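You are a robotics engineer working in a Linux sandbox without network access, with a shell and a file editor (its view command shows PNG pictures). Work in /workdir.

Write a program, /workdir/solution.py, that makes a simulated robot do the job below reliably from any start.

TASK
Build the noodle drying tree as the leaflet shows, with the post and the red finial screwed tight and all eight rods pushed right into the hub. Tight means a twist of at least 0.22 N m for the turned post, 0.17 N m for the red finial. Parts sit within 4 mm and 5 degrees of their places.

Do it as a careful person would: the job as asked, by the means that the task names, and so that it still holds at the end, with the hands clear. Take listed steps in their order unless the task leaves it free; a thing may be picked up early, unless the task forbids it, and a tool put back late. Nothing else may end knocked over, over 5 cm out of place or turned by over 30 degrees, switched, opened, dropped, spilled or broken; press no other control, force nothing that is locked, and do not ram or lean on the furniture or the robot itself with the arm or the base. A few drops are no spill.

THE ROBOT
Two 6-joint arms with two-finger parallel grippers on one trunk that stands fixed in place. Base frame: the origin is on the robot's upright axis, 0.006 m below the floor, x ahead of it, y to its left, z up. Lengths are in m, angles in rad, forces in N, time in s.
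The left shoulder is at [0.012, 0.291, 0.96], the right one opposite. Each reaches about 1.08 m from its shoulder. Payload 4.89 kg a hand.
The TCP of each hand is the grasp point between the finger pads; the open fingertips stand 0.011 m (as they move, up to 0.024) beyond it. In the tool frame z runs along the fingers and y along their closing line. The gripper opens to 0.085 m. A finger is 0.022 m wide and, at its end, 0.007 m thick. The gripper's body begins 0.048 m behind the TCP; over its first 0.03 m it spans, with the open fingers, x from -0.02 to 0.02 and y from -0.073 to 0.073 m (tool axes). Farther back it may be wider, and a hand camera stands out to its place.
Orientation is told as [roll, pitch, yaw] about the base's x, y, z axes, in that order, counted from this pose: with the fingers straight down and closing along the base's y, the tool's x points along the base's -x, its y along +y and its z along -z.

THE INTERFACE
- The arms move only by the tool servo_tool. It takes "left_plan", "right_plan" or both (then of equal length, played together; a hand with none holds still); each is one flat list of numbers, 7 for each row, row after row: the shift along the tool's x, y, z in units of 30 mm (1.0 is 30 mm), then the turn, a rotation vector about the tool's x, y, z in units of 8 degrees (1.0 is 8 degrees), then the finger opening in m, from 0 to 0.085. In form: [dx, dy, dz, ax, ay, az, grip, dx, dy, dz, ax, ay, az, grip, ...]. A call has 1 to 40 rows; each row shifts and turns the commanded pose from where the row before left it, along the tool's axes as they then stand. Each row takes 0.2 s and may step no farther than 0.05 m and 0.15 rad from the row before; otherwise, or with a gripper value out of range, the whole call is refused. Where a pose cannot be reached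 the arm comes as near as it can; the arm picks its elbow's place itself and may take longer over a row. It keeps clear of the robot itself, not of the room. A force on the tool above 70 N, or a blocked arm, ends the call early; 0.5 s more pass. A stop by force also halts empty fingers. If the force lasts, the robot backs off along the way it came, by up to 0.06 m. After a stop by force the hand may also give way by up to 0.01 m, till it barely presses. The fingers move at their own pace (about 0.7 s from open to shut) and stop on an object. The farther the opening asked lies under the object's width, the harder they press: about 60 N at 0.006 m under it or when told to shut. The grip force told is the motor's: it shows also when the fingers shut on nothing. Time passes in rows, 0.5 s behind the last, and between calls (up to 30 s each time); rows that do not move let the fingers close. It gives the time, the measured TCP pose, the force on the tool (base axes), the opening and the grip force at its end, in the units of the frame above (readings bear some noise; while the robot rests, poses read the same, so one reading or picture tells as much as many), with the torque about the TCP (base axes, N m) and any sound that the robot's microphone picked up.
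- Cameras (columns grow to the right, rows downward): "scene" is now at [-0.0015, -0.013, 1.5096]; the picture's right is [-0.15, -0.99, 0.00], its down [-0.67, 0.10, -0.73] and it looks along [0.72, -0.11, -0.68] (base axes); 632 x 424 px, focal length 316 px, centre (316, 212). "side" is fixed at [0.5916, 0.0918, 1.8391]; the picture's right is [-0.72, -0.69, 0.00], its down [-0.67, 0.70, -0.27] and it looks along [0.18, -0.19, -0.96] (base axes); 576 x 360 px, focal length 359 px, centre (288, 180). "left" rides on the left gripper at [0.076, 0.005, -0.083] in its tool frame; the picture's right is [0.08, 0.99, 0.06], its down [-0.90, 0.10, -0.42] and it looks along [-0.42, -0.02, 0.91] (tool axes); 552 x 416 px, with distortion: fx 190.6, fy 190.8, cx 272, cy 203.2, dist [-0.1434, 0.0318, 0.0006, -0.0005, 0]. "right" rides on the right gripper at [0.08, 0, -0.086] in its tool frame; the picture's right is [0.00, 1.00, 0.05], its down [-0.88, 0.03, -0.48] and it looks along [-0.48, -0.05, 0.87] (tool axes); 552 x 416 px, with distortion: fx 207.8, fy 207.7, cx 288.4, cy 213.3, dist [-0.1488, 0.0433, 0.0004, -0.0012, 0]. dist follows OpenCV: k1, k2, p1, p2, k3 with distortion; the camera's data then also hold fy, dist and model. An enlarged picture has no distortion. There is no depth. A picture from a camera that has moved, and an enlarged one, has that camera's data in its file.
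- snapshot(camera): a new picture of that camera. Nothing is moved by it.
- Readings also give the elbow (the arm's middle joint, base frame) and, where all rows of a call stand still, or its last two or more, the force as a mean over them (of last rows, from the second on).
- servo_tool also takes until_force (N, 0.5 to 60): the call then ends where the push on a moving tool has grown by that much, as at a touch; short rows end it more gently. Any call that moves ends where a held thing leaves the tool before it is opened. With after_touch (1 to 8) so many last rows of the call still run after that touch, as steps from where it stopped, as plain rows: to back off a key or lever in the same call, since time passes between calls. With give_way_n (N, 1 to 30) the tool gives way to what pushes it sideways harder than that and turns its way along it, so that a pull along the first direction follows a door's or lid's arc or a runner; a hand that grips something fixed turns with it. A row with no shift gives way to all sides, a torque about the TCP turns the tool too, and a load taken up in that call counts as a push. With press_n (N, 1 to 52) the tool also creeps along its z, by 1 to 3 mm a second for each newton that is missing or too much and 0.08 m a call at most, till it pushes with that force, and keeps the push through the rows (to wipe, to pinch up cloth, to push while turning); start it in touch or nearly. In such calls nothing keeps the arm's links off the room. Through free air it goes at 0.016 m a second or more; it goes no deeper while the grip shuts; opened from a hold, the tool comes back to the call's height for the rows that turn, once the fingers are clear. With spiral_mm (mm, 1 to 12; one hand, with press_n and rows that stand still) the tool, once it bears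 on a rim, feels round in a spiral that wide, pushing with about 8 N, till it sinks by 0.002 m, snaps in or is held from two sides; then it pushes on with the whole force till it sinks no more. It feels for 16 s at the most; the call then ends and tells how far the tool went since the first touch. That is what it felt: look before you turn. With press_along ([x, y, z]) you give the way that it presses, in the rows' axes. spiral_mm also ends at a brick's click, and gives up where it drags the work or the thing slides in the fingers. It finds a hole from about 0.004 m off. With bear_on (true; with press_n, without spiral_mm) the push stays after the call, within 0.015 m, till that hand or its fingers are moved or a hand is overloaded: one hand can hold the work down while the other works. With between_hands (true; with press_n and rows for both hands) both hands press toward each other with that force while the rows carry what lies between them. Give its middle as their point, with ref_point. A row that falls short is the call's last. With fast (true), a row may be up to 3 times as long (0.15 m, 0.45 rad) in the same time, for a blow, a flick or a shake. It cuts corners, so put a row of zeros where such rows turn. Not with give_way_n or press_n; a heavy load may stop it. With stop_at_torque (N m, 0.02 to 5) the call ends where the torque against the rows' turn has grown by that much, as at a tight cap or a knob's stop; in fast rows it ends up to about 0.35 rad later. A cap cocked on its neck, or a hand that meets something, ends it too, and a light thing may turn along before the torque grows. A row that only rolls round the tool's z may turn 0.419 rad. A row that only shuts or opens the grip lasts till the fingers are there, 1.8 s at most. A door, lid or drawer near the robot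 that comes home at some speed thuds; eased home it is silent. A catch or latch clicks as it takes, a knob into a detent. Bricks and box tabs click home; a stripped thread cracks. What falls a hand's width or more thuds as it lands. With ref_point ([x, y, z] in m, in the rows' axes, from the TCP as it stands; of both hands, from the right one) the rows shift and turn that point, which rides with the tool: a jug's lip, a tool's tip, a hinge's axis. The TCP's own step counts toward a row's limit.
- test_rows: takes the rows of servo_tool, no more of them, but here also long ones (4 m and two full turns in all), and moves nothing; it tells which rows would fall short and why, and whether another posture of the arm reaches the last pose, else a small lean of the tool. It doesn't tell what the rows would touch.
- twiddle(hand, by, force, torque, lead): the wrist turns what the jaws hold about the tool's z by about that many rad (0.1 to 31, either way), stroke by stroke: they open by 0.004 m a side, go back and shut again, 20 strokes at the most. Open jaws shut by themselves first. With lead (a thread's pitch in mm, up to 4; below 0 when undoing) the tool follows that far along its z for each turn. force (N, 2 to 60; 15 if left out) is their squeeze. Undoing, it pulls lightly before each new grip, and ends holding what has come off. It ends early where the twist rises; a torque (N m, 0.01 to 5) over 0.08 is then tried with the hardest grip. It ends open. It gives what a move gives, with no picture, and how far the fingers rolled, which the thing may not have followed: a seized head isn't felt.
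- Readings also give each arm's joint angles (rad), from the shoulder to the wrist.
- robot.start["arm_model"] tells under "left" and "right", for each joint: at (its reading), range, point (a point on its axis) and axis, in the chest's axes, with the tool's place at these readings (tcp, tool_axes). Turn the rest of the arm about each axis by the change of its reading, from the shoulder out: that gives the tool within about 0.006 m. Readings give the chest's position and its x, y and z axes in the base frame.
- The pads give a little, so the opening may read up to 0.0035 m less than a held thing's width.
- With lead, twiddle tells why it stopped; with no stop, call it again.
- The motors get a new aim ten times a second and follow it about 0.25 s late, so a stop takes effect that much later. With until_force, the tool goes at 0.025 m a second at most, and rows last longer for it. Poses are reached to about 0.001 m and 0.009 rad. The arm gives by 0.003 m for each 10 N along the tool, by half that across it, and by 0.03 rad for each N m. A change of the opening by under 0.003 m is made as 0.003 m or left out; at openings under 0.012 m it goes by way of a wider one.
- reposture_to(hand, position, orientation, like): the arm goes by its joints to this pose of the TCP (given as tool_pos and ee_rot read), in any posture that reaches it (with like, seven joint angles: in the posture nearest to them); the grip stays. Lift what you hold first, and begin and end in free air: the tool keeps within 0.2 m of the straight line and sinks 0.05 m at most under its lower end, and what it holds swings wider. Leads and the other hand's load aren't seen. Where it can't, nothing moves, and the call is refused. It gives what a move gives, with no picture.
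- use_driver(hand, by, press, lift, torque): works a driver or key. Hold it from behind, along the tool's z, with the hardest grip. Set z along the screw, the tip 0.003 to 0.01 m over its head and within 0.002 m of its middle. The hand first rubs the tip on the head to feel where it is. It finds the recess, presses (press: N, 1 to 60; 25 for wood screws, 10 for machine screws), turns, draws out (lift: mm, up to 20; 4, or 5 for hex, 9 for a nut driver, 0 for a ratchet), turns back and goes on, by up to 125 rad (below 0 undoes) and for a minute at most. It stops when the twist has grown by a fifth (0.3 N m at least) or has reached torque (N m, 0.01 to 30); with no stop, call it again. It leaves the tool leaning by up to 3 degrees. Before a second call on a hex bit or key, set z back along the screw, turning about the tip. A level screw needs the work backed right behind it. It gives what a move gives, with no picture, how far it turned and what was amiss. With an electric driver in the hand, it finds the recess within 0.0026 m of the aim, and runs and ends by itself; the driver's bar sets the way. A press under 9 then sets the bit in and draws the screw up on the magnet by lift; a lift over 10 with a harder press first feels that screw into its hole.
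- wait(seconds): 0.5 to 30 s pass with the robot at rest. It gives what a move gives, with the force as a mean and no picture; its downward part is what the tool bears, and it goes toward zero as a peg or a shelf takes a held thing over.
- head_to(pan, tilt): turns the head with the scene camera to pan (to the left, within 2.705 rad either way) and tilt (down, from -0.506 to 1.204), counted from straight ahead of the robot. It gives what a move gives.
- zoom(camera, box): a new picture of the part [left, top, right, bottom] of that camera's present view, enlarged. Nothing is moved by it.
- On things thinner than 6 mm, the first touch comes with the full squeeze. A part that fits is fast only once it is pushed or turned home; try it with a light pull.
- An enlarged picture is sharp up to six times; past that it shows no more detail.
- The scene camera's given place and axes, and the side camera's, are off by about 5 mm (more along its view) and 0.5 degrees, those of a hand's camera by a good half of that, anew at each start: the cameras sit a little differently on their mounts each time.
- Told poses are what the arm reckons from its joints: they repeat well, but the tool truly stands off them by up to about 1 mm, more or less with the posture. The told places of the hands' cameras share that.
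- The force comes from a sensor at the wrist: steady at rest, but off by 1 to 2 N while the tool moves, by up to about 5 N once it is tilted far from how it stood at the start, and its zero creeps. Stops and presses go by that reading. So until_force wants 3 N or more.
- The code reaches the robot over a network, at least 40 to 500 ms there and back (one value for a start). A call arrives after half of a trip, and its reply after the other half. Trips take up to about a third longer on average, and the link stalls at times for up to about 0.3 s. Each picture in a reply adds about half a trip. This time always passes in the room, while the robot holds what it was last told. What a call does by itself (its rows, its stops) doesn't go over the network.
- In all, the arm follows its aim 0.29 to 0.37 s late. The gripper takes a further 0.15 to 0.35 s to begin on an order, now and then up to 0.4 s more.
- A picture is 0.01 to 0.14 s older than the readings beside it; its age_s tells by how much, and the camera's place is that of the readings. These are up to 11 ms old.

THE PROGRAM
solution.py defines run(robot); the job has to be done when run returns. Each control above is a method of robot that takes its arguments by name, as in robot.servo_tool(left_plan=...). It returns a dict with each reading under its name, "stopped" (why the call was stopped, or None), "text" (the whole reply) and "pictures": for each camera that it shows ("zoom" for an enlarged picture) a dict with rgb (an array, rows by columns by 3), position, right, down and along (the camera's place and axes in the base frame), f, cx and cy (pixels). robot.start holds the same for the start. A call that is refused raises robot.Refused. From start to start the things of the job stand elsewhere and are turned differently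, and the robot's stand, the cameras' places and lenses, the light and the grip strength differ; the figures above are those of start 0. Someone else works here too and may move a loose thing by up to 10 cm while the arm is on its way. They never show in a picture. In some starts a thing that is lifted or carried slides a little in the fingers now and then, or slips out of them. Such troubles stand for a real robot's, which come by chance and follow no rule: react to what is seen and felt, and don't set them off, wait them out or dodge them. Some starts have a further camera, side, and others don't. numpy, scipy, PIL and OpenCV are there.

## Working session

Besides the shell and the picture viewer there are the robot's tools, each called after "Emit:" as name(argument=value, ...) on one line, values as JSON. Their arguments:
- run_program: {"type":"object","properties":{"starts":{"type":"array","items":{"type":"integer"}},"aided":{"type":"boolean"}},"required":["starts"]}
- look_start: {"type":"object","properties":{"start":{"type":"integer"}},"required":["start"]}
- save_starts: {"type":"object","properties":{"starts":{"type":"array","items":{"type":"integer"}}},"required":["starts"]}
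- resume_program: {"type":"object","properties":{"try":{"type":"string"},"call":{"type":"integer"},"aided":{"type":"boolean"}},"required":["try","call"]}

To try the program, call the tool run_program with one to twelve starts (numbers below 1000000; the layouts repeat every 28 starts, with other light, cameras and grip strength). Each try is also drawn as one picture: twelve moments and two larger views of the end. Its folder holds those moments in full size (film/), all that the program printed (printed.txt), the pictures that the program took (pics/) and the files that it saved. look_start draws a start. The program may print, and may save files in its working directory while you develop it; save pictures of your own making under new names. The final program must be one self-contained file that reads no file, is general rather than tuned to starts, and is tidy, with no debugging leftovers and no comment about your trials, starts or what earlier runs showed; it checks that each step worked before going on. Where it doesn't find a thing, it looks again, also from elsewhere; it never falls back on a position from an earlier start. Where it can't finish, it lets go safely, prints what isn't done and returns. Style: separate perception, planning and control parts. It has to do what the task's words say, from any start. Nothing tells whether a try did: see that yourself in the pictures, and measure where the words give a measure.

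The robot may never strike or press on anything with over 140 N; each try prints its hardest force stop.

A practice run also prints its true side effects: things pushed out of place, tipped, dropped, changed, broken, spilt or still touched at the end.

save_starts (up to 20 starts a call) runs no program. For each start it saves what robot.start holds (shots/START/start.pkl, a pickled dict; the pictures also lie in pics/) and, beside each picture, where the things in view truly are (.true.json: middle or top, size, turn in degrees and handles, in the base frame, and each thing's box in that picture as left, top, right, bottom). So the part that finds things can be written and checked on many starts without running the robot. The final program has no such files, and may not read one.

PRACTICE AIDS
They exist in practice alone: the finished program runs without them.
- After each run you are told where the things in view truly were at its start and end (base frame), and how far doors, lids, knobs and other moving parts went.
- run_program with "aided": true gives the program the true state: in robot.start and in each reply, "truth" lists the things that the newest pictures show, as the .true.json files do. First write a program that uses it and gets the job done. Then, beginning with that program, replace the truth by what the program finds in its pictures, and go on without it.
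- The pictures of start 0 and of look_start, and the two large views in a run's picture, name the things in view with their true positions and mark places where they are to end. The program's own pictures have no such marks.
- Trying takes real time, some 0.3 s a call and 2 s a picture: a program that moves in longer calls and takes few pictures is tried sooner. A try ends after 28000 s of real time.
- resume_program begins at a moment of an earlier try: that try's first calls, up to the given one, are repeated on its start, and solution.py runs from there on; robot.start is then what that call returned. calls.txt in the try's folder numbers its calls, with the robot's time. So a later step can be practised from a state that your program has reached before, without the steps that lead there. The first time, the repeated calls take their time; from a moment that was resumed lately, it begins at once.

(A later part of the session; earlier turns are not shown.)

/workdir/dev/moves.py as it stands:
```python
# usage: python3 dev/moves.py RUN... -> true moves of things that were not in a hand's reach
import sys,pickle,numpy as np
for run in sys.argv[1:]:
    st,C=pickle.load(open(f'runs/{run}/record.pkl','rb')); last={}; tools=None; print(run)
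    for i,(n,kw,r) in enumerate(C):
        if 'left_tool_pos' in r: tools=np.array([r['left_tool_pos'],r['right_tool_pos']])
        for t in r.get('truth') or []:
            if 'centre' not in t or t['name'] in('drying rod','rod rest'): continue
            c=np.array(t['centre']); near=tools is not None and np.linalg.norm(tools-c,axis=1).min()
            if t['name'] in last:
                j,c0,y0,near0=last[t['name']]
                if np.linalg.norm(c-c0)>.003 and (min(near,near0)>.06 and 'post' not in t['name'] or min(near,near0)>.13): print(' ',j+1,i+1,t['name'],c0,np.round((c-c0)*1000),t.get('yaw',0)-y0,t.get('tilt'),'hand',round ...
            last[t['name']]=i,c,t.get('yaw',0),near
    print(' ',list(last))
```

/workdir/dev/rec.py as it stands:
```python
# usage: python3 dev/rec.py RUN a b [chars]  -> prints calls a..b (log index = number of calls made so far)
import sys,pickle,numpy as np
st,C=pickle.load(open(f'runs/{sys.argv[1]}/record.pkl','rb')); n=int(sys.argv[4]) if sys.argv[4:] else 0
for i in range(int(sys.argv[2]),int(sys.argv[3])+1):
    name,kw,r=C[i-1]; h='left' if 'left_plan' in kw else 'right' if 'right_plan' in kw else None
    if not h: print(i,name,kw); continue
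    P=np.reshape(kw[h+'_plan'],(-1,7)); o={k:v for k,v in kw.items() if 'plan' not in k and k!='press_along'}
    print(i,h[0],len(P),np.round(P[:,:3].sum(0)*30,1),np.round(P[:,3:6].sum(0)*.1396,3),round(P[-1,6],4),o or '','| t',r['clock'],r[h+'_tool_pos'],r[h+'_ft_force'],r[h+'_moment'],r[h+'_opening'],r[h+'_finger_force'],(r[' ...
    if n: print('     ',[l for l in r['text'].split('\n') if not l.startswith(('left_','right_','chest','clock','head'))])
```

```bash
cd /workdir && dev/lg 041_start5021 44 95 200; echo; dev/lg 041_start5032 452 475 200
```

```text
[48] survey 1.053 0.747 ((foot [0.698 0.029 0.763]) (post [0.948 0.221 0.767]) (hub [ 0.884 -0.099  0.77 ]) (finial [ 0.765 -0.137  0.763])) 13
[48] ===== screwing the post into the foot 59.3
[48] take post left cost 8.824 at [-0.014 -0.005  0.035] [ 0.814  0.296 -0.5  ] tool [ 0.262  0.529 -0.807]
[50] lying post 0.9667 [-1.6 -1.2 -0.1]
[52] reach left [-1.6 -1.2 -0. ] [ 0.301 -0.241 -0.309] None
[53] closed -0.0002778 84.7 [ 0.3 -0.4  1.9]
[55] held post 0.9103 [-0.9 -0.8  1.5] [ 0.002 -0.002  0.002]
[55] mounting cost 5.753 [ 0.783  0.367 -0.501]
[57] tree [0.994] [ 0.169 -0.993  0.835]
[58] held post 0.9209 [-0.619  0.09   0.188] [ 0.    -0.005 -0.001]
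[61] joint [0.8 1.  1.  nan] [ 2.9  1.5 -3.8] [-0.049  0.199  0.253] [0.001 0.003 0.002]
[63] push [0.3 0.3 8.2] [ 0.8 -0.9  2.5] True
[64] push [-0.1  0.2  8.2] [ 0.9 -0.8  2.4] True
[65] first stroke 8.243 [-1.1 -2.3  3.4] None
[66] pull [ 1.6  0.2 13.2] [ 0.4 -0.7 -1.7] False
[66] TROUBLE the thread of the post did not catch
[66] mounting cost 5.78 [ 0.783  0.365 -0.504]
[68] tree [0.988] [-0.512 -0.351 -0.31 ]
[69] held post 0.9257 [-1.3  0.3 -5.5] [-0.001  0.009 -0.001]
[72] joint [0.8 1.  1.  nan] [ 3.6  1.2 -3.9] [0.417 0.249 0.302] [ 0.002 -0.005 -0.   ]
[74] push [-0.5 -0.1  8.3] [ 0.3 -0.7  2.3] True
[75] push [-0.9 -0.2  8.3] [ 0.6 -1.   2.5] True
[76] first stroke 8.616 [-1.6 -1.8  5.9] None
[77] pull [ 1.5  0.  13.2] [ 0.8 -0.9 -1.8] False
[77] TROUBLE the thread of the post did not catch
[83] inspect [1. 1.] [0.698 0.029 0.763]
[83] offsets
[83] mounting cost 5.861 [ 0.785  0.365 -0.501]
[85] tree [0.982] [-0.2 -1.6  0.4]
[86] held post 0.93 [-1.7  0.1 -5.1] [ 0.     0.005 -0.001]
[89] joint [0.8 1.  1.  nan] [ 2.6  1.4 -3.5] [-0.027  0.793  0.611] [ 0.002 -0.005  0.002]
[91] push [2.3 0.9 2.1] [ 5.6 -1.2 -5.1] True
[92] push [2.5 0.9 2.1] [ 2.8  1.1 -0.2] True
[93] first stroke 1.814 [ 2.6 -5.8  3.7] None
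[94] pull [ 0.  -0.1  0. ] [ 1.7 -3.9 -0.1] True
[95] pull [ 0.  -0.1  0. ] [ 1.5 -3.8 -0.2] True

[454] ===== pushing rod 8 in 1075
[454] rod costs [3.3]
[455] take rod left cost 3.258 at [-0.015 -0.    -0.073] [0.991 0.    0.131] tool [ 0.131  0.026 -0.991]
[457] lying rod 1 [-1.7 -1.  -0.8]
[459] reach left [-1.7 -0.6 -0.8] [ 0.4 -0.7 -8.9] stopped in row 8 (left hand): the force on the tool changed by as much as was asked; the commanded pose now lies on the row's line, as far along as t
[460] TROUBLE the fingers met something beside the rod
[460] rod costs [3.8]
[460] take rod left cost 3.795 at [-0.014  0.004 -0.069] [ 0.958 -0.257 -0.131] tool [-0.076 -0.276 -0.958]
[462] lying rod 0.9908 [ 0.379 -0.423  0.001]
[464] reach left [ 0.384 -0.461 -0.003] [-0.1  0.3 -8.8] stopped in row 8 (left hand): the force on the tool changed by as much as was asked; the commanded pose now lies on the row's line, as far alon
[465] TROUBLE the fingers met something beside the rod
```

```bash
cd /workdir && python3 dev/rec.py 041_start5021 59 100 | cut -c1-260; python3 dev/moves.py 041_start5021 | head; cat dev/threads.py
```

```text
59 l 4 [-31.1  38.6  84.8] [ 0.001  0.004 -0.001] 0.0236  | t 98.8 [0.6829, 0.021, 0.9447] [0.8, -0.5, 0.1] [-0.09, 0.28, 0.19] 0.0313 84.1 
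60 zoom {'camera': 'left', 'box': [0, 0, 552, 416]}
61 zoom {'camera': 'scene', 'box': [235, 143, 380, 241]}
62 l 2 [6.8 0.2 0.2] [ 0.001 -0.001 -0.002] 0.0236  | t 101.7 [0.6805, 0.0198, 0.9393] [0.4, -0.8, 0.7] [-0.08, 0.32, 0.21] 0.0313 84.9 
63 l 23 [23.2  0.1 13.4] [ 0.     0.    -0.001] 0.0236 {'until_force': 7.0} | t 104.8 [0.6804, 0.0202, 0.9302] [0.8, -0.9, 2.5] [-0.04, 0.23, 0.23] 0.0313 84.4 stopped in row 12 (left h
64 l 16 [15.8  0.1  9.2] [ 0.     0.    -0.001] 0.0236 {'until_force': 7.0} | t 106.7 [0.68, 0.0201, 0.9302] [0.9, -0.8, 2.4] [-0.04, 0.25, 0.24] 0.0313 84.1 stopped in row 5 (left ha
65 l 18 [-0.4 18.2  0.8] [ 0.778 -0.007  0.45 ] 0.0236 {'press_n': 6} | t 111.2 [0.6795, 0.0369, 0.9302] [-1.1, -2.3, 3.4] [-0.06, 0.3, 0.06] 0.0313 83.9 
66 l 16 [-13.   -0.1  -7.5] [-0.  0. -0.] 0.0236 {'until_force': 6} | t 115.4 [0.6811, 0.0371, 0.9434] [0.4, -0.7, -1.7] [0.08, 0.05, 0.07] 0.0313 84.3 
67 l 15 [  4.3 -67.6 -44. ] [-0.738 -0.02  -0.526] 0.0236  | t 119.8 [0.6005, -0.0182, 0.9631] [0.5, -0.7, -0.1] [-0.05, 0.26, 0.19] 0.0313 84.1 
68 zoom {'camera': 'left', 'box': [196, 0, 393, 148]}
69 zoom {'camera': 'left', 'box': [20, 17, 533, 404]}
70 l 4 [-29.3  -0.1  88.5] [ 0.006 -0.004  0.005] 0.0236  | t 122.5 [0.6833, 0.021, 0.9442] [0.5, -0.6, 0.1] [-0.06, 0.27, 0.19] 0.0313 85.0 
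71 zoom {'camera': 'left', 'box': [0, 0, 552, 416]}
72 zoom {'camera': 'scene', 'box': [235, 144, 381, 241]}
73 l 2 [6.5 0.4 0. ] [ 0.001  0.007 -0.003] 0.0236  | t 125.0 [0.6802, 0.02, 0.9389] [0.4, -1.0, 0.1] [-0.04, 0.26, 0.23] 0.0313 84.0 
74 l 23 [23.2  0.  13.4] [ 0.    -0.001 -0.   ] 0.0236 {'until_force': 7.0} | t 128.2 [0.6796, 0.0199, 0.9302] [0.3, -0.7, 2.3] [-0.01, 0.23, 0.21] 0.0313 84.0 stopped in row 12 (left h
75 l 16 [15.8  0.   9.1] [ 0.    -0.001 -0.   ] 0.0236 {'until_force': 7.0} | t 130.1 [0.6792, 0.0198, 0.9302] [0.6, -1.0, 2.5] [-0.02, 0.28, 0.25] 0.0313 84.4 stopped in row 5 (left ha
76 l 18 [-0.1 17.8  0.1] [ 0.776 -0.001  0.452] 0.0236 {'press_n': 6} | t 134.6 [0.6786, 0.0369, 0.9305] [-1.6, -1.8, 5.9] [-0.05, 0.37, 0.03] 0.0313 83.6 
77 l 16 [-13.   -0.1  -7.6] [0. 0. 0.] 0.0236 {'until_force': 6} | t 138.8 [0.6801, 0.0369, 0.9437] [0.8, -0.9, -1.8] [0.08, 0.04, 0.05] 0.0313 84.0 
78 l 18 [ 160.6  319.3 -314.5] [-0.231  1.048 -0.36 ] 0.0236  | t 143.3 [0.4588, 0.3768, 1.209] [0.4, 0.1, -1.3] [0.01, 0.01, 0.02] 0.0313 84.8 
79 zoom {'camera': 'scene', 'box': [224, 161, 391, 273]}
80 r 15 [-363.8  329.8   -8.1] [ 0.016 -0.151 -0.575] 0.085  | t 147.8 [0.7092, 0.0206, 1.2299] [0.1, -1.0, 0.2] [0.15, -0.03, 0.02] 0.0853 0.0 
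81 zoom {'camera': 'right', 'box': [216, 83, 327, 168]}
82 r 14 [ 376.4 -314.1    4.1] [-0.016  0.153  0.575] 0.085  | t 152.0 [0.4598, -0.3777, 1.2095] [-0.3, 0.2, -0.1] [0.0, -0.03, 0.03] 0.0853 0.0 
83 zoom {'camera': 'scene', 'box': [255, 180, 360, 250]}
84 l 15 [ -32.1 -408.    57.4] [-0.289 -0.931 -0.565] 0.0236  | t 156.9 [0.598, -0.0164, 0.961] [0.5, -0.9, 0.3] [-0.06, 0.3, 0.23] 0.0313 84.5 
85 zoom {'camera': 'left', 'box': [195, 0, 390, 146]}
86 zoom {'camera': 'left', 'box': [19, 16, 534, 404]}
87 l 4 [-32.   -2.3  89. ] [ 0.003 -0.008 -0.002] 0.0236  | t 159.6 [0.6833, 0.0217, 0.9443] [0.1, -1.2, 0.0] [-0.02, 0.23, 0.25] 0.0313 84.2 
88 zoom {'camera': 'left', 'box': [0, 0, 552, 416]}
89 zoom {'camera': 'scene', 'box': [235, 143, 381, 241]}
90 l 2 [6.5 0.2 0.7] [-0.001  0.005 -0.001] 0.0236  | t 162.2 [0.6805, 0.0205, 0.9384] [0.5, -0.9, 0.0] [-0.04, 0.25, 0.23] 0.0313 84.1 
91 l 23 [23.1 -0.1 13.5] [-0.001  0.001 -0.001] 0.0236 {'until_force': 7.0} | t 165.6 [0.6831, 0.0214, 0.9236] [5.6, -1.2, -5.1] [0.03, 0.01, 0.21] 0.0313 84.2 stopped in row 13 (left h
92 l 11 [10.5 -0.   6.1] [-0.001  0.001 -0.   ] 0.0236 {'until_force': 7.0} | t 167.6 [0.6833, 0.0214, 0.9236] [2.8, 1.1, -0.2] [-0.18, 0.38, 0.15] 0.0313 84.8 stopped in row 6 (left ha
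93 l 18 [-1.7 16.5  2.9] [0.776 0.005 0.46 ] 0.0236 {'press_n': 6} | t 172.2 [0.6834, 0.0349, 0.9233] [2.6, -5.8, 3.7] [0.16, 0.16, 0.06] 0.0313 84.5 
94 l 16 [-12.9   0.1  -7.6] [-0. -0.  0.] 0.0236 {'until_force': 6} | t 174.4 [0.6834, 0.0348, 0.9233] [1.7, -3.9, -0.1] [0.12, 0.06, 0.07] 0.0313 84.5 stopped in row 7 (left ha
95 l 16 [-12.9   0.1  -7.6] [-0. -0.  0.] 0.0236 {'until_force': 6} | t 176.1 [0.6834, 0.0348, 0.9233] [1.5, -3.8, -0.2] [0.15, 0.08, 0.05] 0.0313 84.7 stopped in row 5 (left ha
96 l 3 [ 0.  0. -0.] [-0. -0.  0.] 0.0423  | t 178.1 [0.6834, 0.0366, 0.9232] [0.9, -1.3, 0.3] [0.14, 0.11, 0.08] 0.0429 0.0 
97 l 3 [  0.5   1.4 -40.6] [-0.005 -0.001 -0.003] 0.0423  | t 179.7 [0.6525, 0.0539, 0.9435] [1.2, -1.1, 0.4] [0.14, 0.13, 0.04] 0.0429 0.0 
98 l 27 [-171.9  -62.8   21.7] [-0.782  0.258 -2.508] 0.0729  | t 186.9 [0.6982, 0.0302, 1.0067] [0.2, 0.0, 0.4] [0.0, 0.02, 0.02] 0.0729 0.0 
99 zoom {'camera': 'left', 'box': [156, 87, 418, 284]}
100 l 4 [ 1.   1.8 20.3] [-0.004  0.002  0.005] 0.0489  | t 189.1 [0.6972, 0.0285, 0.9859] [-0.2, 0.2, 0.9] [-0.03, -0.02, 0.01] 0.0489 0.0 
041_start5021
  ['marble foot', 'eight-sided hub', 'turned post', 'red finial', 'post block', 'leaflet']
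# usage: python3 dev/threads.py PREFIX.. -> changes (deg, + = loosened) of post-foot and finial-post angles since they were tightened
import sys,pickle,glob,re,numpy as np
w=lambda a:(a+180)%360-180
for d in sorted(sum([glob.glob(f'runs/{p}*') for p in sys.argv[1:]],[])):
    try: st,C=pickle.load(open(d+'/record.pkl','rb'))
    except Exception: continue
    log=open(d+'/log.txt').read()
    ns=[int(m) for m in re.findall(r'\[(\d+)\] tight, gap',log)]
    if len(ns)<2 or not st.get('truth'): continue
    out=''
    for a,b,n0 in (('turned post','marble foot',ns[0]),('red finial','turned post',ns[1])):
        ref=None;last=0
        for i,(n,kw,r) in list(enumerate(C))[n0-1:]:
            Y={t['name']:t.get('yaw') for t in r.get('truth') or []}
            if a in Y and b in Y:
                ref=Y[a]-Y[b] if ref is None else ref; v=w(Y[a]-Y[b]-ref)
                if abs(v-last)>1.5: out+=' %s@%d:%+d'%(a.split()[1],i+1,v); last=v
    turns=re.findall(r'\[(\d+)\] hub turned (\S+)',log)
    if out or turns: print(d[5:],out,'| turns',turns)
```

```bash
cd /workdir && cat src/50_bench.py src/40_rig.py
```

```text
# ======================================================================================
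# The job
# ======================================================================================

class Bench:
    """What is known of the work, and the looking that keeps it true."""

    USUAL_TABLE_HEIGHT = 0.75  # a first guess only; the survey measures it

    def __init__(self, rig):
        self.rig, self.parts, self.foot = rig, rig.parts, None
        self.table = Table(self.USUAL_TABLE_HEIGHT)
        self.planner = Planner(rig, self.table, self.parts)
        self.tree_in_doubt = False

    def named(self, name):
        return [part for part in self.parts if part.shape.name == name]

    def mounted(self):
        return [part for part in self.parts if isinstance(part.carrier, Part)]

    def where(self, part):
        return part.where(self.rig.tools)

    def held(self):
        return [part for part in self.parts if part.carrier in HANDS]

    def go(self, hand, pose):
        self.rig.travel(hand, self.planner.route(hand, pose))

    def go_home(self, *hands):
        for hand in hands:
            if norm(place(self.rig.tools[hand]) - place(self.rig.homes[hand])) > 0.03:
                self.go(hand, self.rig.homes[hand])

    def look_at(self, camera, *parts, border=0.012):
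        points = [apply(self.where(part), part.shape.mesh).reshape(-1, 3) for part in parts]
        return self.rig.look(camera, np.concatenate(points), border)

    def survey(self):
        """Calibrates the cameras, finds all parts and maps what else stands on the table."""
        self.parts.clear()
        self.go_home(*HANDS)
        self.foot = self.spot_foot()
        overviews = self.calibrate()
        self.parts.append(self.foot)
        size = self.foot.shape.size
        self.table.measure(overviews[-1], self.foot.pose[2, 3] - self.foot.shape.half)
        for name, count in (("post", 1), ("hub", 1), ("finial", 1), ("rod", 8)):
            shape = Shape(name, size)
            for part, _ in itertools.islice(self.search(shape, shape.kind.rests[:1], self.viewpoints()), count):
                self.parts.append(part)
            while len(self.named(name)) < count:
                self.parts.append(Part(shape, self.foot.pose))
                self.find_again(self.parts[-1])
        block, post = Shape("block", size), self.named("post")[0]
        for part, _ in itertools.islice(self.search(block, block.kind.rests, ["scene"], place(post.pose), 0.25), 1):
            self.parts.append(part)
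        self.table.map_clutter(overviews, self.parts)
        note("survey", size, self.table.height, [(p.shape.name, place(p.pose)) for p in self.parts[:4]], len(self.parts))  #DBG

    def spot_foot(self):
        """Finds the foot while neither its size nor the table's height is known well."""
        for pan in (None, 0.0, 0.4, -0.4):
            if pan is not None:
                self.rig.turn_head(pan)
            balance_white(self.rig.look("scene"), self.table)
            overview, shape = self.rig.look("scene"), Shape("foot", 1.0)
            self.table.measure(overview, self.table.height)
            for pose in guesses(shape, shape.kind.rests, overview, self.table, place(self.table.pose), 0.8, 3):
                foot = Part(shape, pose)
                view = self.look_at("scene", foot, border=0.04)
                if fit([(foot, view)], [Freedom(foot, [0.02, 0.02, 0], 0, pose, 0.05)], 0.016)[0] > 0.55:
                    return foot
        raise Trouble("the foot was not found")

    def lookouts(self):
        """Brings each hand in turn to three places over the table; yields the hand and the place's number."""
        foot = place(self.foot.pose)
        ahead = unit(foot * (1, 1, 0))
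        for hand, aside in zip(HANDS, (np.cross(UP, ahead), np.cross(ahead, UP))):
            stations = ((0.3 * aside, 0.0), (0.15 * aside + 0.15 * ahead, 2.5), (0 * aside, -1.5))
            for number, (offset, roll) in enumerate(stations):
                self.go(hand, self.planner.lookout(hand, foot + offset, foot, roll))
                yield hand, number
            self.go_home(hand)

    def viewpoints(self):
        """Yields cameras that overlook the table: the scene camera first, then the hands' from several places."""
        self.go_home(*HANDS)
        yield "scene"
        for hand, _ in self.lookouts():
            yield hand

    def around(self, spot, aside=0.0):
        """Yields cameras that look at a spot: each free hand's, from above and so far aside, then the scene camera."""
        self.go_home(*HANDS)
        for hand, side in zip(HANDS, (Y, -Y)):
            if all(part.carrier != hand for part in self.held()):
                self.rig.asked[hand] = 0.085
                self.go(hand, self.planner.lookout(hand, spot + aside * side, spot, 0.0))
                yield hand
                self.go_home(hand)
        yield "scene"

    def calibrate(self):
        """Fits the cameras' mounts and the foot's place and size to pictures of the foot and the finger pads.

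        Returns the overviews of the table that were taken on the way.
        """
        rig, foot = self.rig, self.foot
        rig.asked = dict.fromkeys(HANDS, 0.085)
        sightings, pads, overviews, freedoms = [], [], [], []
        for hand, number in self.lookouts():
            if number == 0:
                balance_white(rig.look(hand), self.table, foot)
                pads += [(Part(Pads, np.eye(4), hand), rig.look(hand, apply(rig.tools[hand], (0, y, -0.005)), 0.02))
                         for y in (-0.044, 0.044)]
            view = self.look_at(hand, foot, border=0.02)
            sightings.append((foot, view))
            freedoms.append(Freedom(view, 0.0005, 0.0005, view.pose))
            overviews.append(rig.look(hand))
        balance_white(rig.look("scene"), self.table, foot)
        sightings.append((foot, self.look_at("scene", foot, border=0.03)))
        freedoms.append(Freedom(foot, 0.02, 0, foot.pose, 0.05))
        freedoms.append(Freedom(rig.lenses["scene"], [0.003, 0.003, 0.009], 0.006))
        freedoms += [Freedom(rig.lenses[hand], [0.002, 0.002, 0.005], 0.003) for hand in HANDS]
        fit(sightings, freedoms, 0.025)
        matches = fit(sightings + pads, freedoms, 0.004)
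        note("calibration", np.array(matches), *[lens.white for lens in rig.lenses.values()])  #DBG
        if np.sum(~(matches > 0.55)) > 1:
            raise Trouble("the pictures of the foot do not agree")
        self.foot = Part(Shape("foot", norm(axis(foot.pose))), motion(place(foot.pose)))
        return overviews + [rig.look("scene")]

    def search(self, shape, rests, cameras, centre=None, radius=0.8, least=GOOD_MATCH):
        """Yields lying parts of this shape that are not known yet, each with the picture that shows it."""
        def known(pose, view):
            return any(coincide(shape, pose, other, view) for other in self.parts if not other.lost)

        centre = place(self.table.pose) if centre is None else centre
        for camera in cameras:
            overview = self.rig.look(camera)
            poses = (pose for pose in guesses(shape, rests, overview, self.table, centre, radius, 60)
                     if not known(pose, overview))
            for pose in itertools.islice(poses, 14 if shape.name == "rod" else 3 + len(rests)):
                view = self.look_at(camera, Part(shape, pose), border=0.06)
                for part in recognise(shape, rests, view, self.table, place(pose), 0.05, least):
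                    if not known(part.pose, view):
                        yield part, view

    def find_again(self, part):
        """Looks for a part that is not where it was, and fixes its pose from several sides.

        A part that leans on something matches none of its rests, so a second round goes by little more than colour.
        """
        part.lost = True
        for least in (GOOD_MATCH, 0.25):
            sighted = self.search(part.shape, part.shape.kind.rests, self.viewpoints(), least=least)
            for found, first in itertools.islice(sighted, 8):
                views = [self.look_at(camera, found, border=0.04) for camera in self.around(place(found.pose), 0.25)]
                match = fit_loose(found, first.eye, views, self.foot)
                note("found again?", part.shape.name, place(found.pose), axis(found.pose), match)  #DBG
                if match > GOOD_MATCH:
                    part.pose, part.carrier, part.lost = found.pose, None, False
                    return
        part.lost = part.carrier is None  # a mounted part that lies nowhere else may still be on the tree
        raise Impasse(f"the {part.shape.name} was not found")

    def watch_lying(self, hand, part):
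        """Measures a part on the table, and its neighbours, with a hand's camera."""
        before = part.pose  #DBG
        match = fit_widely([(part, self.rig.look(hand))], lying_freedom(part))
        note("lying", part.shape.name, match, (place(part.pose) - place(before)) * 1000)  #DBG
        if match < 0.55:
            part.lost = True
            raise Trouble(f"the {part.shape.name} is not where it was")

    def held_freedom(self, part, share=1.0):
        """A held part can slide along the pads and pivot between them."""
        return Freedom(part, [0.006 * share, 0.0005, 0.004 * share], [0.012, 0.12 * share, 0.012], motion(0.012 * UP))

    def watch_held(self, part):
        """Measures how a part sits in the hand."""
        hand, before = part.carrier, part.pose
        for share in (1, 3):
            view = self.look_at(hand, part, border=0.02 * share)
            match = fit_widely([(part, view)], self.held_freedom(part, share))
            note("held", part.shape.name, match, (place(part.pose) - place(before)) * 1000, turn_of(part.pose @ inverse(before)))  #DBG
            if match > 0.45 and self.rig.holds(hand):
                return
            part.pose = before
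        raise Trouble(f"the {part.shape.name} is not seen in the {hand} hand")

    def tree_freedoms(self, shift, spin):
        """The tree can slide on the table, and the hub can spin on the post."""
        freedoms = [Freedom(self.foot, [shift, shift, 0.001], 0, self.foot.pose)]
        return freedoms + [Freedom(part, 0, [0, 0, spin]) for part in self.mounted() if part.shape.name == "hub"]

    def watch_tree(self, hand, target=None):
        """Measures the tree, as far as it is built, with a hand's camera. Lifts the hand clear if it has moved."""
        trunk = [self.foot] + [part for part in self.mounted() if part.shape.name in ("post", "hub") or part is target]
        view, before = self.look_at(hand, *trunk), self.foot.pose
        freedoms = self.tree_freedoms(0.004, 0.15)
        matches = fit([(part, view) for part in trunk], freedoms, 0.01)
        note("tree", np.array(matches), (place(self.foot.pose) - place(before)) * 1000)  #DBG
        if not np.any(matches > 0.6) or norm(place(self.foot.pose) - place(before)) > 0.012:
            for freedom in freedoms:
                freedom.set(np.zeros(7))
            self.tree_in_doubt = True
            self.rig.slide(hand, backed(motion(0.06 * UP) @ self.rig.tools[hand]), until_force=6)
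            raise Trouble("the tree is not where it was")

    def watch_joint(self, part, socket):
        """Measures a held part against the part that it is about to go into, from two sides. Returns the match."""
        before = self.where(part), self.where(socket.base)  #DBG
        views = [self.look_at(camera, part, socket.base) for camera in (part.carrier, "scene")]
        sightings = [(seen, view) for seen in (part, socket.base) for view in views]
        others = self.tree_freedoms(0.001, 0.03) + [Freedom(views[1], 0.002, 0, views[1].pose)]
        fit(sightings[2:], others, 0.004)
        others = self.tree_freedoms(0.0005, 0.01) + [Freedom(views[1], 0.0005, 0, views[1].pose)]
        fit_widely(sightings[:2], self.held_freedom(part))
        matches = fit(sightings, [self.held_freedom(part, 0.3)] + others, 0.002)
        note("joint", matches, *[(place(self.where(p)) - place(b)) * 1000 for p, b in zip((part, socket.base), before)], turn_of(self.where(part) @ inverse(before[0])))  #DBG
        return np.nanmin(np.r_[matches[:2], mean_match(matches[:2])])

    def inspect_tree(self):
        """Finds the tree anew, from the head and from above, and measures how each part sits in its seat."""
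        self.go_home(*HANDS)
        self.find_foot()
        tree, views = [self.foot] + self.mounted(), []
        hubs = [part for part in tree if part.shape.name == "hub"]
        for camera in self.around(place(self.foot.pose) + 0.19 * UP):
            for hub in hubs if camera in HANDS else ():
                self.find_spin(hub, self.rig.look(camera))
            views.append(self.look_at(camera, *tree))
        freedoms = self.tree_freedoms(0.003, 0.1) + [Freedom(view, 0.0015, 0.003, view.pose) for view in views]
        matches = fit([(part, view) for part in [self.foot] + hubs for view in views], freedoms, 0.008)
        note("inspect", matches, place(self.foot.pose))  #DBG
        if mean_match(matches) < 0.5:
            raise Trouble("the tree was not found")
        self.tree_in_doubt = False
        freedoms += [self.find_in_seat(part, views) for part in self.mounted()]
        fit([(part, view) for part in tree if not part.lost for view in views], freedoms, 0.002)
        note("offsets", *[f"{p.offset[1] * 1000:.1f}/{p.offset[2] * 1000:.1f}" for p in self.mounted()])  #DBG

    def find_foot(self):
        """Looks round the foot's last place for it."""
        foot, view = self.foot, self.look_at("scene", self.foot, border=0.13)
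        view.parts = ()
        for found in recognise(foot.shape, foot.shape.kind.rests, view, self.table, place(foot.pose), 0.15)[:1]:
            foot.pose = motion((*place(found.pose)[:2], self.table.height + foot.shape.half))

    def find_spin(self, hub, view):
        """Finds roughly how far the hub has spun, from the colour of its rods as seen from above."""
        angles = np.radians(np.arange(-180, 180, 1.5))
        score = sum(colour_contrast(rod, view, swung(self.where(rod), angles, place(self.foot.pose)))
                    for rod in self.named("rod") if rod.carrier is hub)
        hub.pose = swung(hub.pose, angles[np.argmax(score - 0.2 * np.abs(angles))], np.zeros(3))

    def find_in_seat(self, part, views):
        """Fits a mounted part within the play of its seat, or marks it as lost. Returns that play."""
        if part.shape.name == "rod":
            part.pose, pivot = part.seat, part.seat @ motion(part.shape.level(ROD_PIVOT) * UP)
            freedom = Freedom(part, [0.0002, 0.0002, 0.004], [0.02, 0.004, 0], pivot)
        else:
            freedom = Freedom(part, 0.0001, 0)
        match = fit_widely([(part, view) for view in views], freedom)
        if match < 0.8: note("seat", part.shape.name, match, part.offset * 1000)  #DBG
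        part.lost = match < 0.35
        if part.lost:
            freedom.set(np.zeros(7))
        return freedom


# ======================================================================================
# Control
# ======================================================================================

class Rig:
    """The robot: its readings, its moves and its cameras."""

    def __init__(self, robot, parts):
        self.robot, self.parts, start = robot, parts, robot.start
        self.arms = {hand: Arm(hand, start["arm_model"][hand], np.array(start["chest position"])) for hand in HANDS}
        self.homes = {hand: frame(self.arms[hand].base * (1, 0.9, 1) + (0.4, 0, 0.25), -UP, -X) for hand in HANDS}
        self.read(start)
        self.aims, self.checks = dict(self.tools), dict.fromkeys(HANDS, 1)
        self.asked = {hand: min(self.opening(hand), 0.085) for hand in HANDS}
        self.lenses = {camera: Lens() for camera in ("scene", *HANDS)}
        self.cameras = {camera: View(start["pictures"][camera], lens) for camera, lens in self.lenses.items()}
        self.mounts = {hand: inverse(self.tools[hand]) @ self.cameras[hand].pose for hand in HANDS}

    def read(self, reply):
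        self.reply = reply
        self.tools = {hand: motion(reply[hand + "_tool_pos"],
                                   Rotation.from_euler("xyz", reply[hand + "_ee_rot"]).as_rotvec())
                      @ frame(np.zeros(3), -UP, -X) for hand in HANDS}

    def opening(self, hand):
        return self.reply[hand + "_opening"]

    def holds(self, hand):
        """Whether something keeps the fingers from shutting as far as asked."""
        return self.opening(hand) > self.asked[hand] + 0.002

    def force(self, hand):
        return np.array(self.reply[hand + "_ft_force"])

    def twist(self, hand, centre):
        """The torque on the hand about the upright line through a centre."""
        return (self.reply[hand + "_moment"] + np.cross(place(self.tools[hand]) - centre, self.force(hand)))[2]

    def posture(self, hand):
        return self.arms[hand].solve(self.tools[hand], strict=False)

    def balls(self, hand, poses=None, opening=None):
        """Balls that stand in for an arm: as it is now, or with its tool at given poses."""
        if poses is None:
            poses, opening = self.tools[hand], self.opening(hand)
        gripper = gripper_balls(opening, place(backed(self.mounts[hand], 0.02)))
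        return np.concatenate([moved(poses, gripper), self.arms[hand].balls(self.arms[hand].solve(poses, False))], -2)

    @contextmanager
    def imagined_home(self, hand):
        """Lets plans be made as if this hand had gone home already."""
        tools = self.tools
        self.tools = {**tools, hand: self.homes[hand]}
        try:
            yield
        finally:
            self.tools = tools

    def preview(self, camera, **tools):
        """The geometry of a camera's whole picture: now, or with a hand at a given pose."""
        view = copy.copy(self.cameras[camera])
        view.parts, view.tools = self.parts, {**self.tools, **tools}
        view.balls = np.concatenate([self.balls(hand, view.tools[hand], self.opening(hand)) for hand in HANDS])
        if camera in HANDS:
            view.pose = view.tools[camera] @ self.mounts[camera]
        return view

    def look(self, camera, points=None, border=0.012):
        """A new picture: the whole view, or an enlargement that frames the points."""
        view = self.preview(camera)
        if points is None:
            picture = self.robot.snapshot(camera=camera)["pictures"][camera]
        else:
            pixels = view.project(np.reshape(points, (-1, 1, 3)) + border * np.r_[np.eye(3), -np.eye(3)])
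            low, high = np.clip([pixels.min((0, 1)), pixels.max((0, 1))], 0, view.size)
            size = view.size * np.clip(np.max((high - low) / view.size), 1 / 6, 1)
            low = np.clip((low + high - size) / 2, 0, view.size - size)
            picture = self.robot.zoom(camera=camera, box=[int(x) for x in np.r_[low, low + size]])["pictures"]["zoom"]
        return View(picture, view.lens, view.tools, view.balls, view.parts)

    def turn_head(self, pan):
        self.read(self.robot.head_to(pan=pan, tilt=self.reply["head pan, tilt"][1]))
        self.cameras["scene"] = self.look("scene")

    def follow(self, hand, poses, **options):
        """Leads the tool through the poses, one to a row. Returns why it stopped early, or None.

        Rows count from the commanded pose, the aim, which the robot does not tell; it is reckoned along here.
        """
        for chunk in np.array_split(poses, -(-len(poses) // 40)):
            way = np.concatenate([[self.aims[hand]], chunk])
            steps = inverse(way[:-1]) @ chunk
            rows = np.c_[place(steps) / 0.03, turn_of(steps) / np.radians(8), np.full(len(steps), self.asked[hand])]
            try:
                self.read(self.robot.servo_tool(**{hand + "_plan": rows.ravel().tolist()}, **options))
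            except self.robot.Refused as refusal:
                raise Trouble(f"a move of the {hand} hand was refused: {refusal}") from refusal
            stop, self.aims[hand] = self.reply["stopped"], chunk[-1]
            if not stop and not alike(self.tools[hand], chunk[-1], 0.012, 0.08):
                stop = "the arm fell short"
            if stop and "row's line" in stop:
                way = np.concatenate([way[:1]] + [line(start, end, 0.0002) for start, end in zip(way, chunk)])
                self.aims[hand] = way[np.argmin(norm(place(way) - place(self.tools[hand])))]
            elif stop or "press_n" in options:
                self.aims[hand], self.checks[hand] = self.tools[hand], 0
            if stop:
                return stop
        return None

    def check_aim(self, hand):
        """In free air the tool scatters round its aim, so the mean of their differences corrects the reckoning."""
        aim, tool = self.aims[hand], self.tools[hand]
        self.checks[hand] = min(self.checks[hand] + 1, 4) if norm(place(tool) - place(aim)) < 0.002 else 1
        self.aims[hand] = motion((place(tool) - place(aim)) / self.checks[hand],
                                 turn_of(tool @ inverse(aim)) / self.checks[hand], place(aim)) @ aim

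    def stay(self, hand, rows, **options):
        return self.follow(hand, np.array([self.aims[hand]] * rows), **options)

    def set_fingers(self, hand, opening):
        self.asked[hand] = float(np.clip(opening, 0, 0.085))
        self.stay(hand, 3)

    def travel(self, hand, legs):
        """Goes through free air from posture to posture; along narrow legs slowly, ready to stop at a touch."""
        for narrow, group in itertools.groupby(legs, lambda leg: leg.narrow):
            ways = [sweep(self.arms[hand], leg.start, leg.end) for leg in group]
            stop = self.follow(hand, np.concatenate([np.concatenate([way, way[-1:]]) for way in ways]),
                               **(dict(until_force=9) if narrow else {}))
            if stop:
                raise Trouble(f"the {hand} hand was stopped on its way: {stop}")
        self.check_aim(hand)

    def slide(self, hand, pose, step=0.015, **options):
        """Goes straight to a pose. Returns why it stopped early, or None."""
        return self.follow(hand, line(self.aims[hand], pose, step), **options)

    def settle(self, hand, pose):
        """Goes gently and straight to a pose in free air."""
        for _ in range(3):
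            stop = self.follow(hand, np.concatenate([line(self.aims[hand], pose, 0.008, 0.05), [pose]]))
            if stop:
                raise Trouble(f"the {hand} hand was stopped on its way: {stop}")
            self.check_aim(hand)
            if self.checks[hand] > 1:
                break

    def swing(self, hand, angle, centre, rise=0.0, step=0.14, **options):
        """Turns the tool about the upright line through a centre while it rises. Returns why it stopped, or None."""
        share = np.r_[np.linspace(0, 1, int(abs(angle) / step) + 2)[1:], 1, 1]
        return self.follow(hand, motion(share[:, None] * rise * UP) @ swung(self.tools[hand], share * angle, centre),
                           **options)
```

```bash
cd /workdir && python3 dev/show.py 041_start5021 58 60 61 && cat src/12_fit.py && cat dev/env.py | head -60
```

```text
Edges = namedtuple("Edges", "points pixels normals spread share")
GOOD_MATCH = 0.72  # the share of its outline by which a part is recognised


def find_edges(part, view, reach):
    """Looks across the part's expected outline, up to `reach` to either side, for its edges."""
    pose = part.where(view.tools)
    local, outward = part.shape.outline(apply(inverse(pose), view.eye), 240)
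    shown = view.shows(apply(pose, local), part)
    local, outward = local[shown], outward[shown]
    if len(local) < 24:
        return None
    pixels = view.project(apply(pose, local))
    per_metre = (view.project(apply(pose, local + 1e-4 * outward)) - pixels) / 1e-4
    along = np.cross(outward, unit(apply(inverse(pose), view.eye) - local))
    normals = unit(view.project(apply(pose, local + 1e-4 * along)) - pixels)[:, ::-1] * [1, -1]
    span = np.maximum(reach * norm(per_metre), 2.5)[:, None]
    step = np.maximum(span / 20, 0.7)
    offsets = step * np.arange(-24, 25)
    across = pixels[:, None] + offsets[..., None] * normals[:, None]
    sideways = normals[:, None, ::-1] * [1, -1]
    colours = np.mean([sample(view.rgb, across + shift * sideways) for shift in (-1.2, 0, 1.2)], 0)
    own = np.maximum(likeness(part.shape.colour, colours), 0.4 * (part.shape.colour == "red"))  # gloss hides the red
    change = np.sqrt(colours[:, 2:] + 6) - np.sqrt(colours[:, :-2] + 6)
    contrast = norm(change - 0.6 * change.mean(-1, keepdims=True))
    before, middle, after = contrast[:, 2:-4], contrast[:, 3:-3], contrast[:, 4:-2]
    offsets = offsets[:, 4:-4]
    score = (np.sqrt(ramp(middle, 0.15, 1.5)) * own[:, 1:-7] * (1 - 0.6 * own[:, 7:-1])
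             * (middle >= before) * (middle > after) * (np.abs(offsets) <= span) * (1 - 0.5 * (offsets / span) ** 2)
             * np.all((across[:, 4:-4] > 1.5) & (across[:, 4:-4] < view.size - 2.5), -1))
    best = np.arange(len(local)), score.argmax(1)
    peak = 0.5 * (after[best] - before[best]) / np.maximum(2 * middle[best] - before[best] - after[best], 1e-6)
    found = score[best] > 0.1
    pixels = pixels + (offsets[best] + peak * step[:, 0])[:, None] * normals
    spread = np.hypot(0.35, 0.00012 * norm(per_metre))
    ends = np.abs(outward[:, 2]) > 0.4
    weight = np.where(ends, np.clip(0.5 * np.sum(~ends) / max(ends.sum(), 4), 1, None), 1)
    return Edges(local[found], pixels[found], normals[found], spread[found], weight[found] / weight.sum())


def edge_errors(part, view, edges):
    offsets = view.project(apply(part.where(view.tools), edges.points)) - edges.pixels
    return np.sum(offsets * edges.normals, -1) / edges.spread


class Freedom:
    """How far a pose may be off: the spreads of its shifts and turns in a frame, and of its size."""

    def __init__(self, owner, shift, turn, axes=np.eye(4), growth=0.0):
        self.owner, self.axes, self.start = owner, axes, inverse(axes) @ owner.pose
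        self.spreads = np.r_[np.broadcast_to(shift, 3), np.broadcast_to(turn, 3), growth]
        self.values = np.zeros(7)

    def nudge(self, index, amount):
        self.set(self.values + amount * np.eye(7)[index])

    def set(self, values):
        """Puts the pose off its start by seven values, counted in spreads."""
        self.values, step = values, values * self.spreads
        self.owner.pose = self.axes @ motion(step[:3], step[3:6]) @ np.diag([1 + step[6]] * 3 + [1]) @ self.start


def fit(sightings, freedoms, reach, stiffness=1.0):
    """Moves the free poses till the outlines lie on the edges in the pictures.

    Sightings are (part, view) pairs. Returns for each the share of its visible outline that matches, or NaN
    if it is hidden. Blur and shading make an outline seem a little wider or narrower, so each may swell.
    """
    unknowns = [(freedom, index) for freedom in freedoms for index in np.flatnonzero(freedom.spreads)]
    prior = np.r_[np.full(len(unknowns), stiffness ** 2), np.ones(len(sightings))]
    for span in np.geomspace(reach, 0.0006, 3 + int(np.log2(reach / 0.001))):
        found = [(part, view, find_edges(part, view, span)) for part, view in sightings]

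        def errors():
            return np.concatenate([[0.0]] + [edge_errors(*item) for item in found if item[2]])

        error, slopes = errors(), []
        for freedom, index in unknowns:
            freedom.nudge(index, 0.01)
            slopes.append((errors() - error) / 0.01)
            freedom.nudge(index, -0.01)
        owners = np.r_[-1, np.repeat(np.arange(len(found)), [len(edges.share) if edges else 0 for *_, edges in found])]
        slopes = np.array(slopes + [owners == number for number in range(len(found))], float)
        values = np.r_[[freedom.values[index] for freedom, index in unknowns], np.zeros(len(found))]
        step = np.zeros(len(slopes))
        for tolerance in np.geomspace(1 + np.percentile(np.abs(error), 85), 1.5, 8):
            weighted = slopes * 0.15 / (1 + ((error + step @ slopes) / tolerance) ** 2) ** 1.5
            step = -np.linalg.solve(weighted @ slopes.T + np.diag(prior), weighted @ error + prior * values)
        for (freedom, index), amount in zip(unknowns, step):
            freedom.nudge(index, amount)
    return np.array([item[2].share @ (np.abs(edge_errors(*item)) < 3) if item[2] else np.nan for item in found])


def mean_match(matches):
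    return np.nansum(matches) / max(np.sum(np.isfinite(matches)), 1)


def colour_contrast(part, view, poses):
    """For each pose, how much more the part's colour shows just inside its outline than just outside."""
    rim, outward = part.shape.outline(apply(inverse(part.where(view.tools)), view.eye), 120)
    inside, outside = (np.einsum("nij,kj->nki", poses[:, :3, :3], rim + shift * outward) + place(poses)[:, None]
                       for shift in (-0.003, 0.003))
    return np.mean(view.evidence(part.shape.colour, inside) - view.evidence(part.shape.colour, outside), 1)


def fit_widely(sightings, freedom, others=()):
    """Fits with ever less trust in the present pose, for as long as it matches badly. Returns the mean match."""
    freedoms, best = [freedom, *others], (-1.0, None)

    def starts():
        yield np.zeros(7), 5.0
        yield np.zeros(7), 1.0
        trials, poses = np.random.default_rng(0).uniform(-2.5, 2.5, (2500, 7)), []
        for values in trials:
            freedom.set(values)
            poses.append([part.where(view.tools) for part, view in sightings])
        scores = sum(colour_contrast(*pair, column) for pair, column in zip(sightings, np.swapaxes(poses, 0, 1)))
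        for values in trials[np.argsort(-scores)[:6]]:
            yield values, 1.0

    for values, stiffness in starts():
        for each in freedoms:
            each.set(values * (each is freedom))
        matches = fit(sightings, freedoms, 0.003 if stiffness > 1 else 0.008, stiffness)
        if mean_match(matches) > best[0] + 0.04:
            best = mean_match(matches), [each.values.copy() for each in freedoms]
        if best[0] > (0.96 if stiffness > 1 else 0.82) and not np.any(matches < 0.5):
            break
    for each, values in zip(freedoms, best[1]):
        each.set(values)
    return best[0]


import sys,glob,time; sys.path.insert(0,'/workdir'); sys.path.insert(0,'/workdir/dev')
from data import *
for _f in sorted(glob.glob('/workdir/src/*.py')): exec(compile(open(_f).read(),_f,'exec'))
np.set_printoptions(precision=4,suppress=True,linewidth=200)
def draw(view,parts,crop=None,size=460,edges=True):
    im=np.clip(view.rgb,0,255).astype(np.uint8); P=[]
    for p in parts:
        T=p.where(view.tools); P.append(view.project(apply(T,p.shape.outline(apply(inverse(T),view.eye),240)[0])))
    A=np.concatenate(P) if P else None
    lo,hi=(np.clip(A.min(0)-12,0,view.size-20).astype(int),np.clip(A.max(0)+12,20,view.size).astype(int)) if crop and P else (np.zeros(2,int),view.size)
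    k=size/(hi-lo).max(); im=cv2.resize(im[lo[1]:hi[1],lo[0]:hi[0]],None,fx=k,fy=k,interpolation=cv2.INTER_CUBIC)
    dot=lambda q,c:cv2.circle(im,tuple(int(x) for x in np.clip(((q-lo+.5)*k-.5)*8,-1e5,1e5)),7,c,-1,cv2.LINE_AA,3)
    for p,Q in zip(parts,P):
        for q in Q: dot(q,(255,0,255))
        e=find_edges(p,view,.0006) if edges else None
        if e:
            for q in view.project(apply(p.where(view.tools),e.points))[np.abs(edge_errors(p,view,e))<3]: dot(q,(0,255,255))
    return im
def sheet(ims,cols=4,f='/workdir/tmp/a.png'):
    h=max(i.shape[0] for i in ims); w=max(i.shape[1] for i in ims); M=np.zeros((h*-(-len(ims)//cols),w*min(cols,len(ims)),3),np.uint8)
    for k,i in enumerate(ims):
        if i.ndim==2: i=np.dstack([np.clip(i*255,0,255)]*3)
        M[k//cols*h:k//cols*h+i.shape[0],k%cols*w:k%cols*w+i.shape[1]]=i
    Image.fromarray(M).save(f)
def old(k): return View(pic('/workdir/runs/%s_start16/pics/%s.png'%tuple(k.split('/'))),Lens())
def ray(v,px): return unit(np.r_[(np.array(px)-v.centre)/v.focal,1])@v.pose[:3,:3].T
_r=run; exec(open('/workdir/dev/hook.py').read()); run=_r

class Tape:
    """Plays back recorded replies, whatever is asked."""
    class Refused(Exception): pass
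    def __init__(s,run):
        s.start,s.calls=pickle.load(open(f'/workdir/runs/{run}/record.pkl','rb')); s.i=0; s.stop=None
    def reply(s,i):
        r=s.calls[i][2]; return {**r,'pictures':{c:{**p,'rgb':cv2.imdecode(p['rgb'],1)} for c,p in r['pictures'].items()}}
    def __getattr__(s,name):
        def call(**kw):
            if s.i==s.stop or s.calls[s.i][0]!=name: raise StopIteration if 0 else EOFError(f'{s.i}: asked {name}, tape has {s.calls[s.i][0]}')
            s.i+=1; return s.reply(s.i-1)
        return call
def state(run,n):
    """The job as it was after n calls (just before call n+1)."""
    _jobs.clear(); t=Tape(run); j=Job(t); S=pickle.load(open(f'/workdir/runs/{run}/states.pkl','rb'))[n]; b=j.bench; sh={}
    for name,size,pose,c,extra in S['parts']:
        p=Part(sh.setdefault(name,Shape(name,size)),pose,c); vars(p).update(extra); b.parts.append(p)
    for p in b.parts:
        if isinstance(p.carrier,int): p.carrier=b.parts[p.carrier]
    b.foot=b.parts[0] if b.parts else None; vars(b.table).update(S['table']); j.rig.asked=S['asked']
    if b.table.tops is not None: b.table.measure_space()
    for c,(pose,white) in S['lenses'].items(): j.rig.lenses[c].pose,j.rig.lenses[c].white=pose,white
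    for i in range(n-1,-1,-1):
        if 'left_tool_pos' in t.calls[i][2]: j.rig.read(t.calls[i][2]); break
    t.i=n; return j
def shot(run,n):
    """The picture of call n, and the job after what was made of it."""
    j=state(run,n-1); t=j.rig.robot; kw=t.calls[n-1][1]; r=t.reply(n-1); m=n
    v=View(list(r['pictures'].values())[0],j.rig.lenses[kw['camera']],j.rig.tools,np.concatenate([j.rig.balls(h) for h in HANDS]))
    while m<len(t.calls) and t.calls[m][0] in('zoom','snapshot'): m+=1
    return v,state(run,m)
def show(items,cols=3,size=520,crop=False):
```

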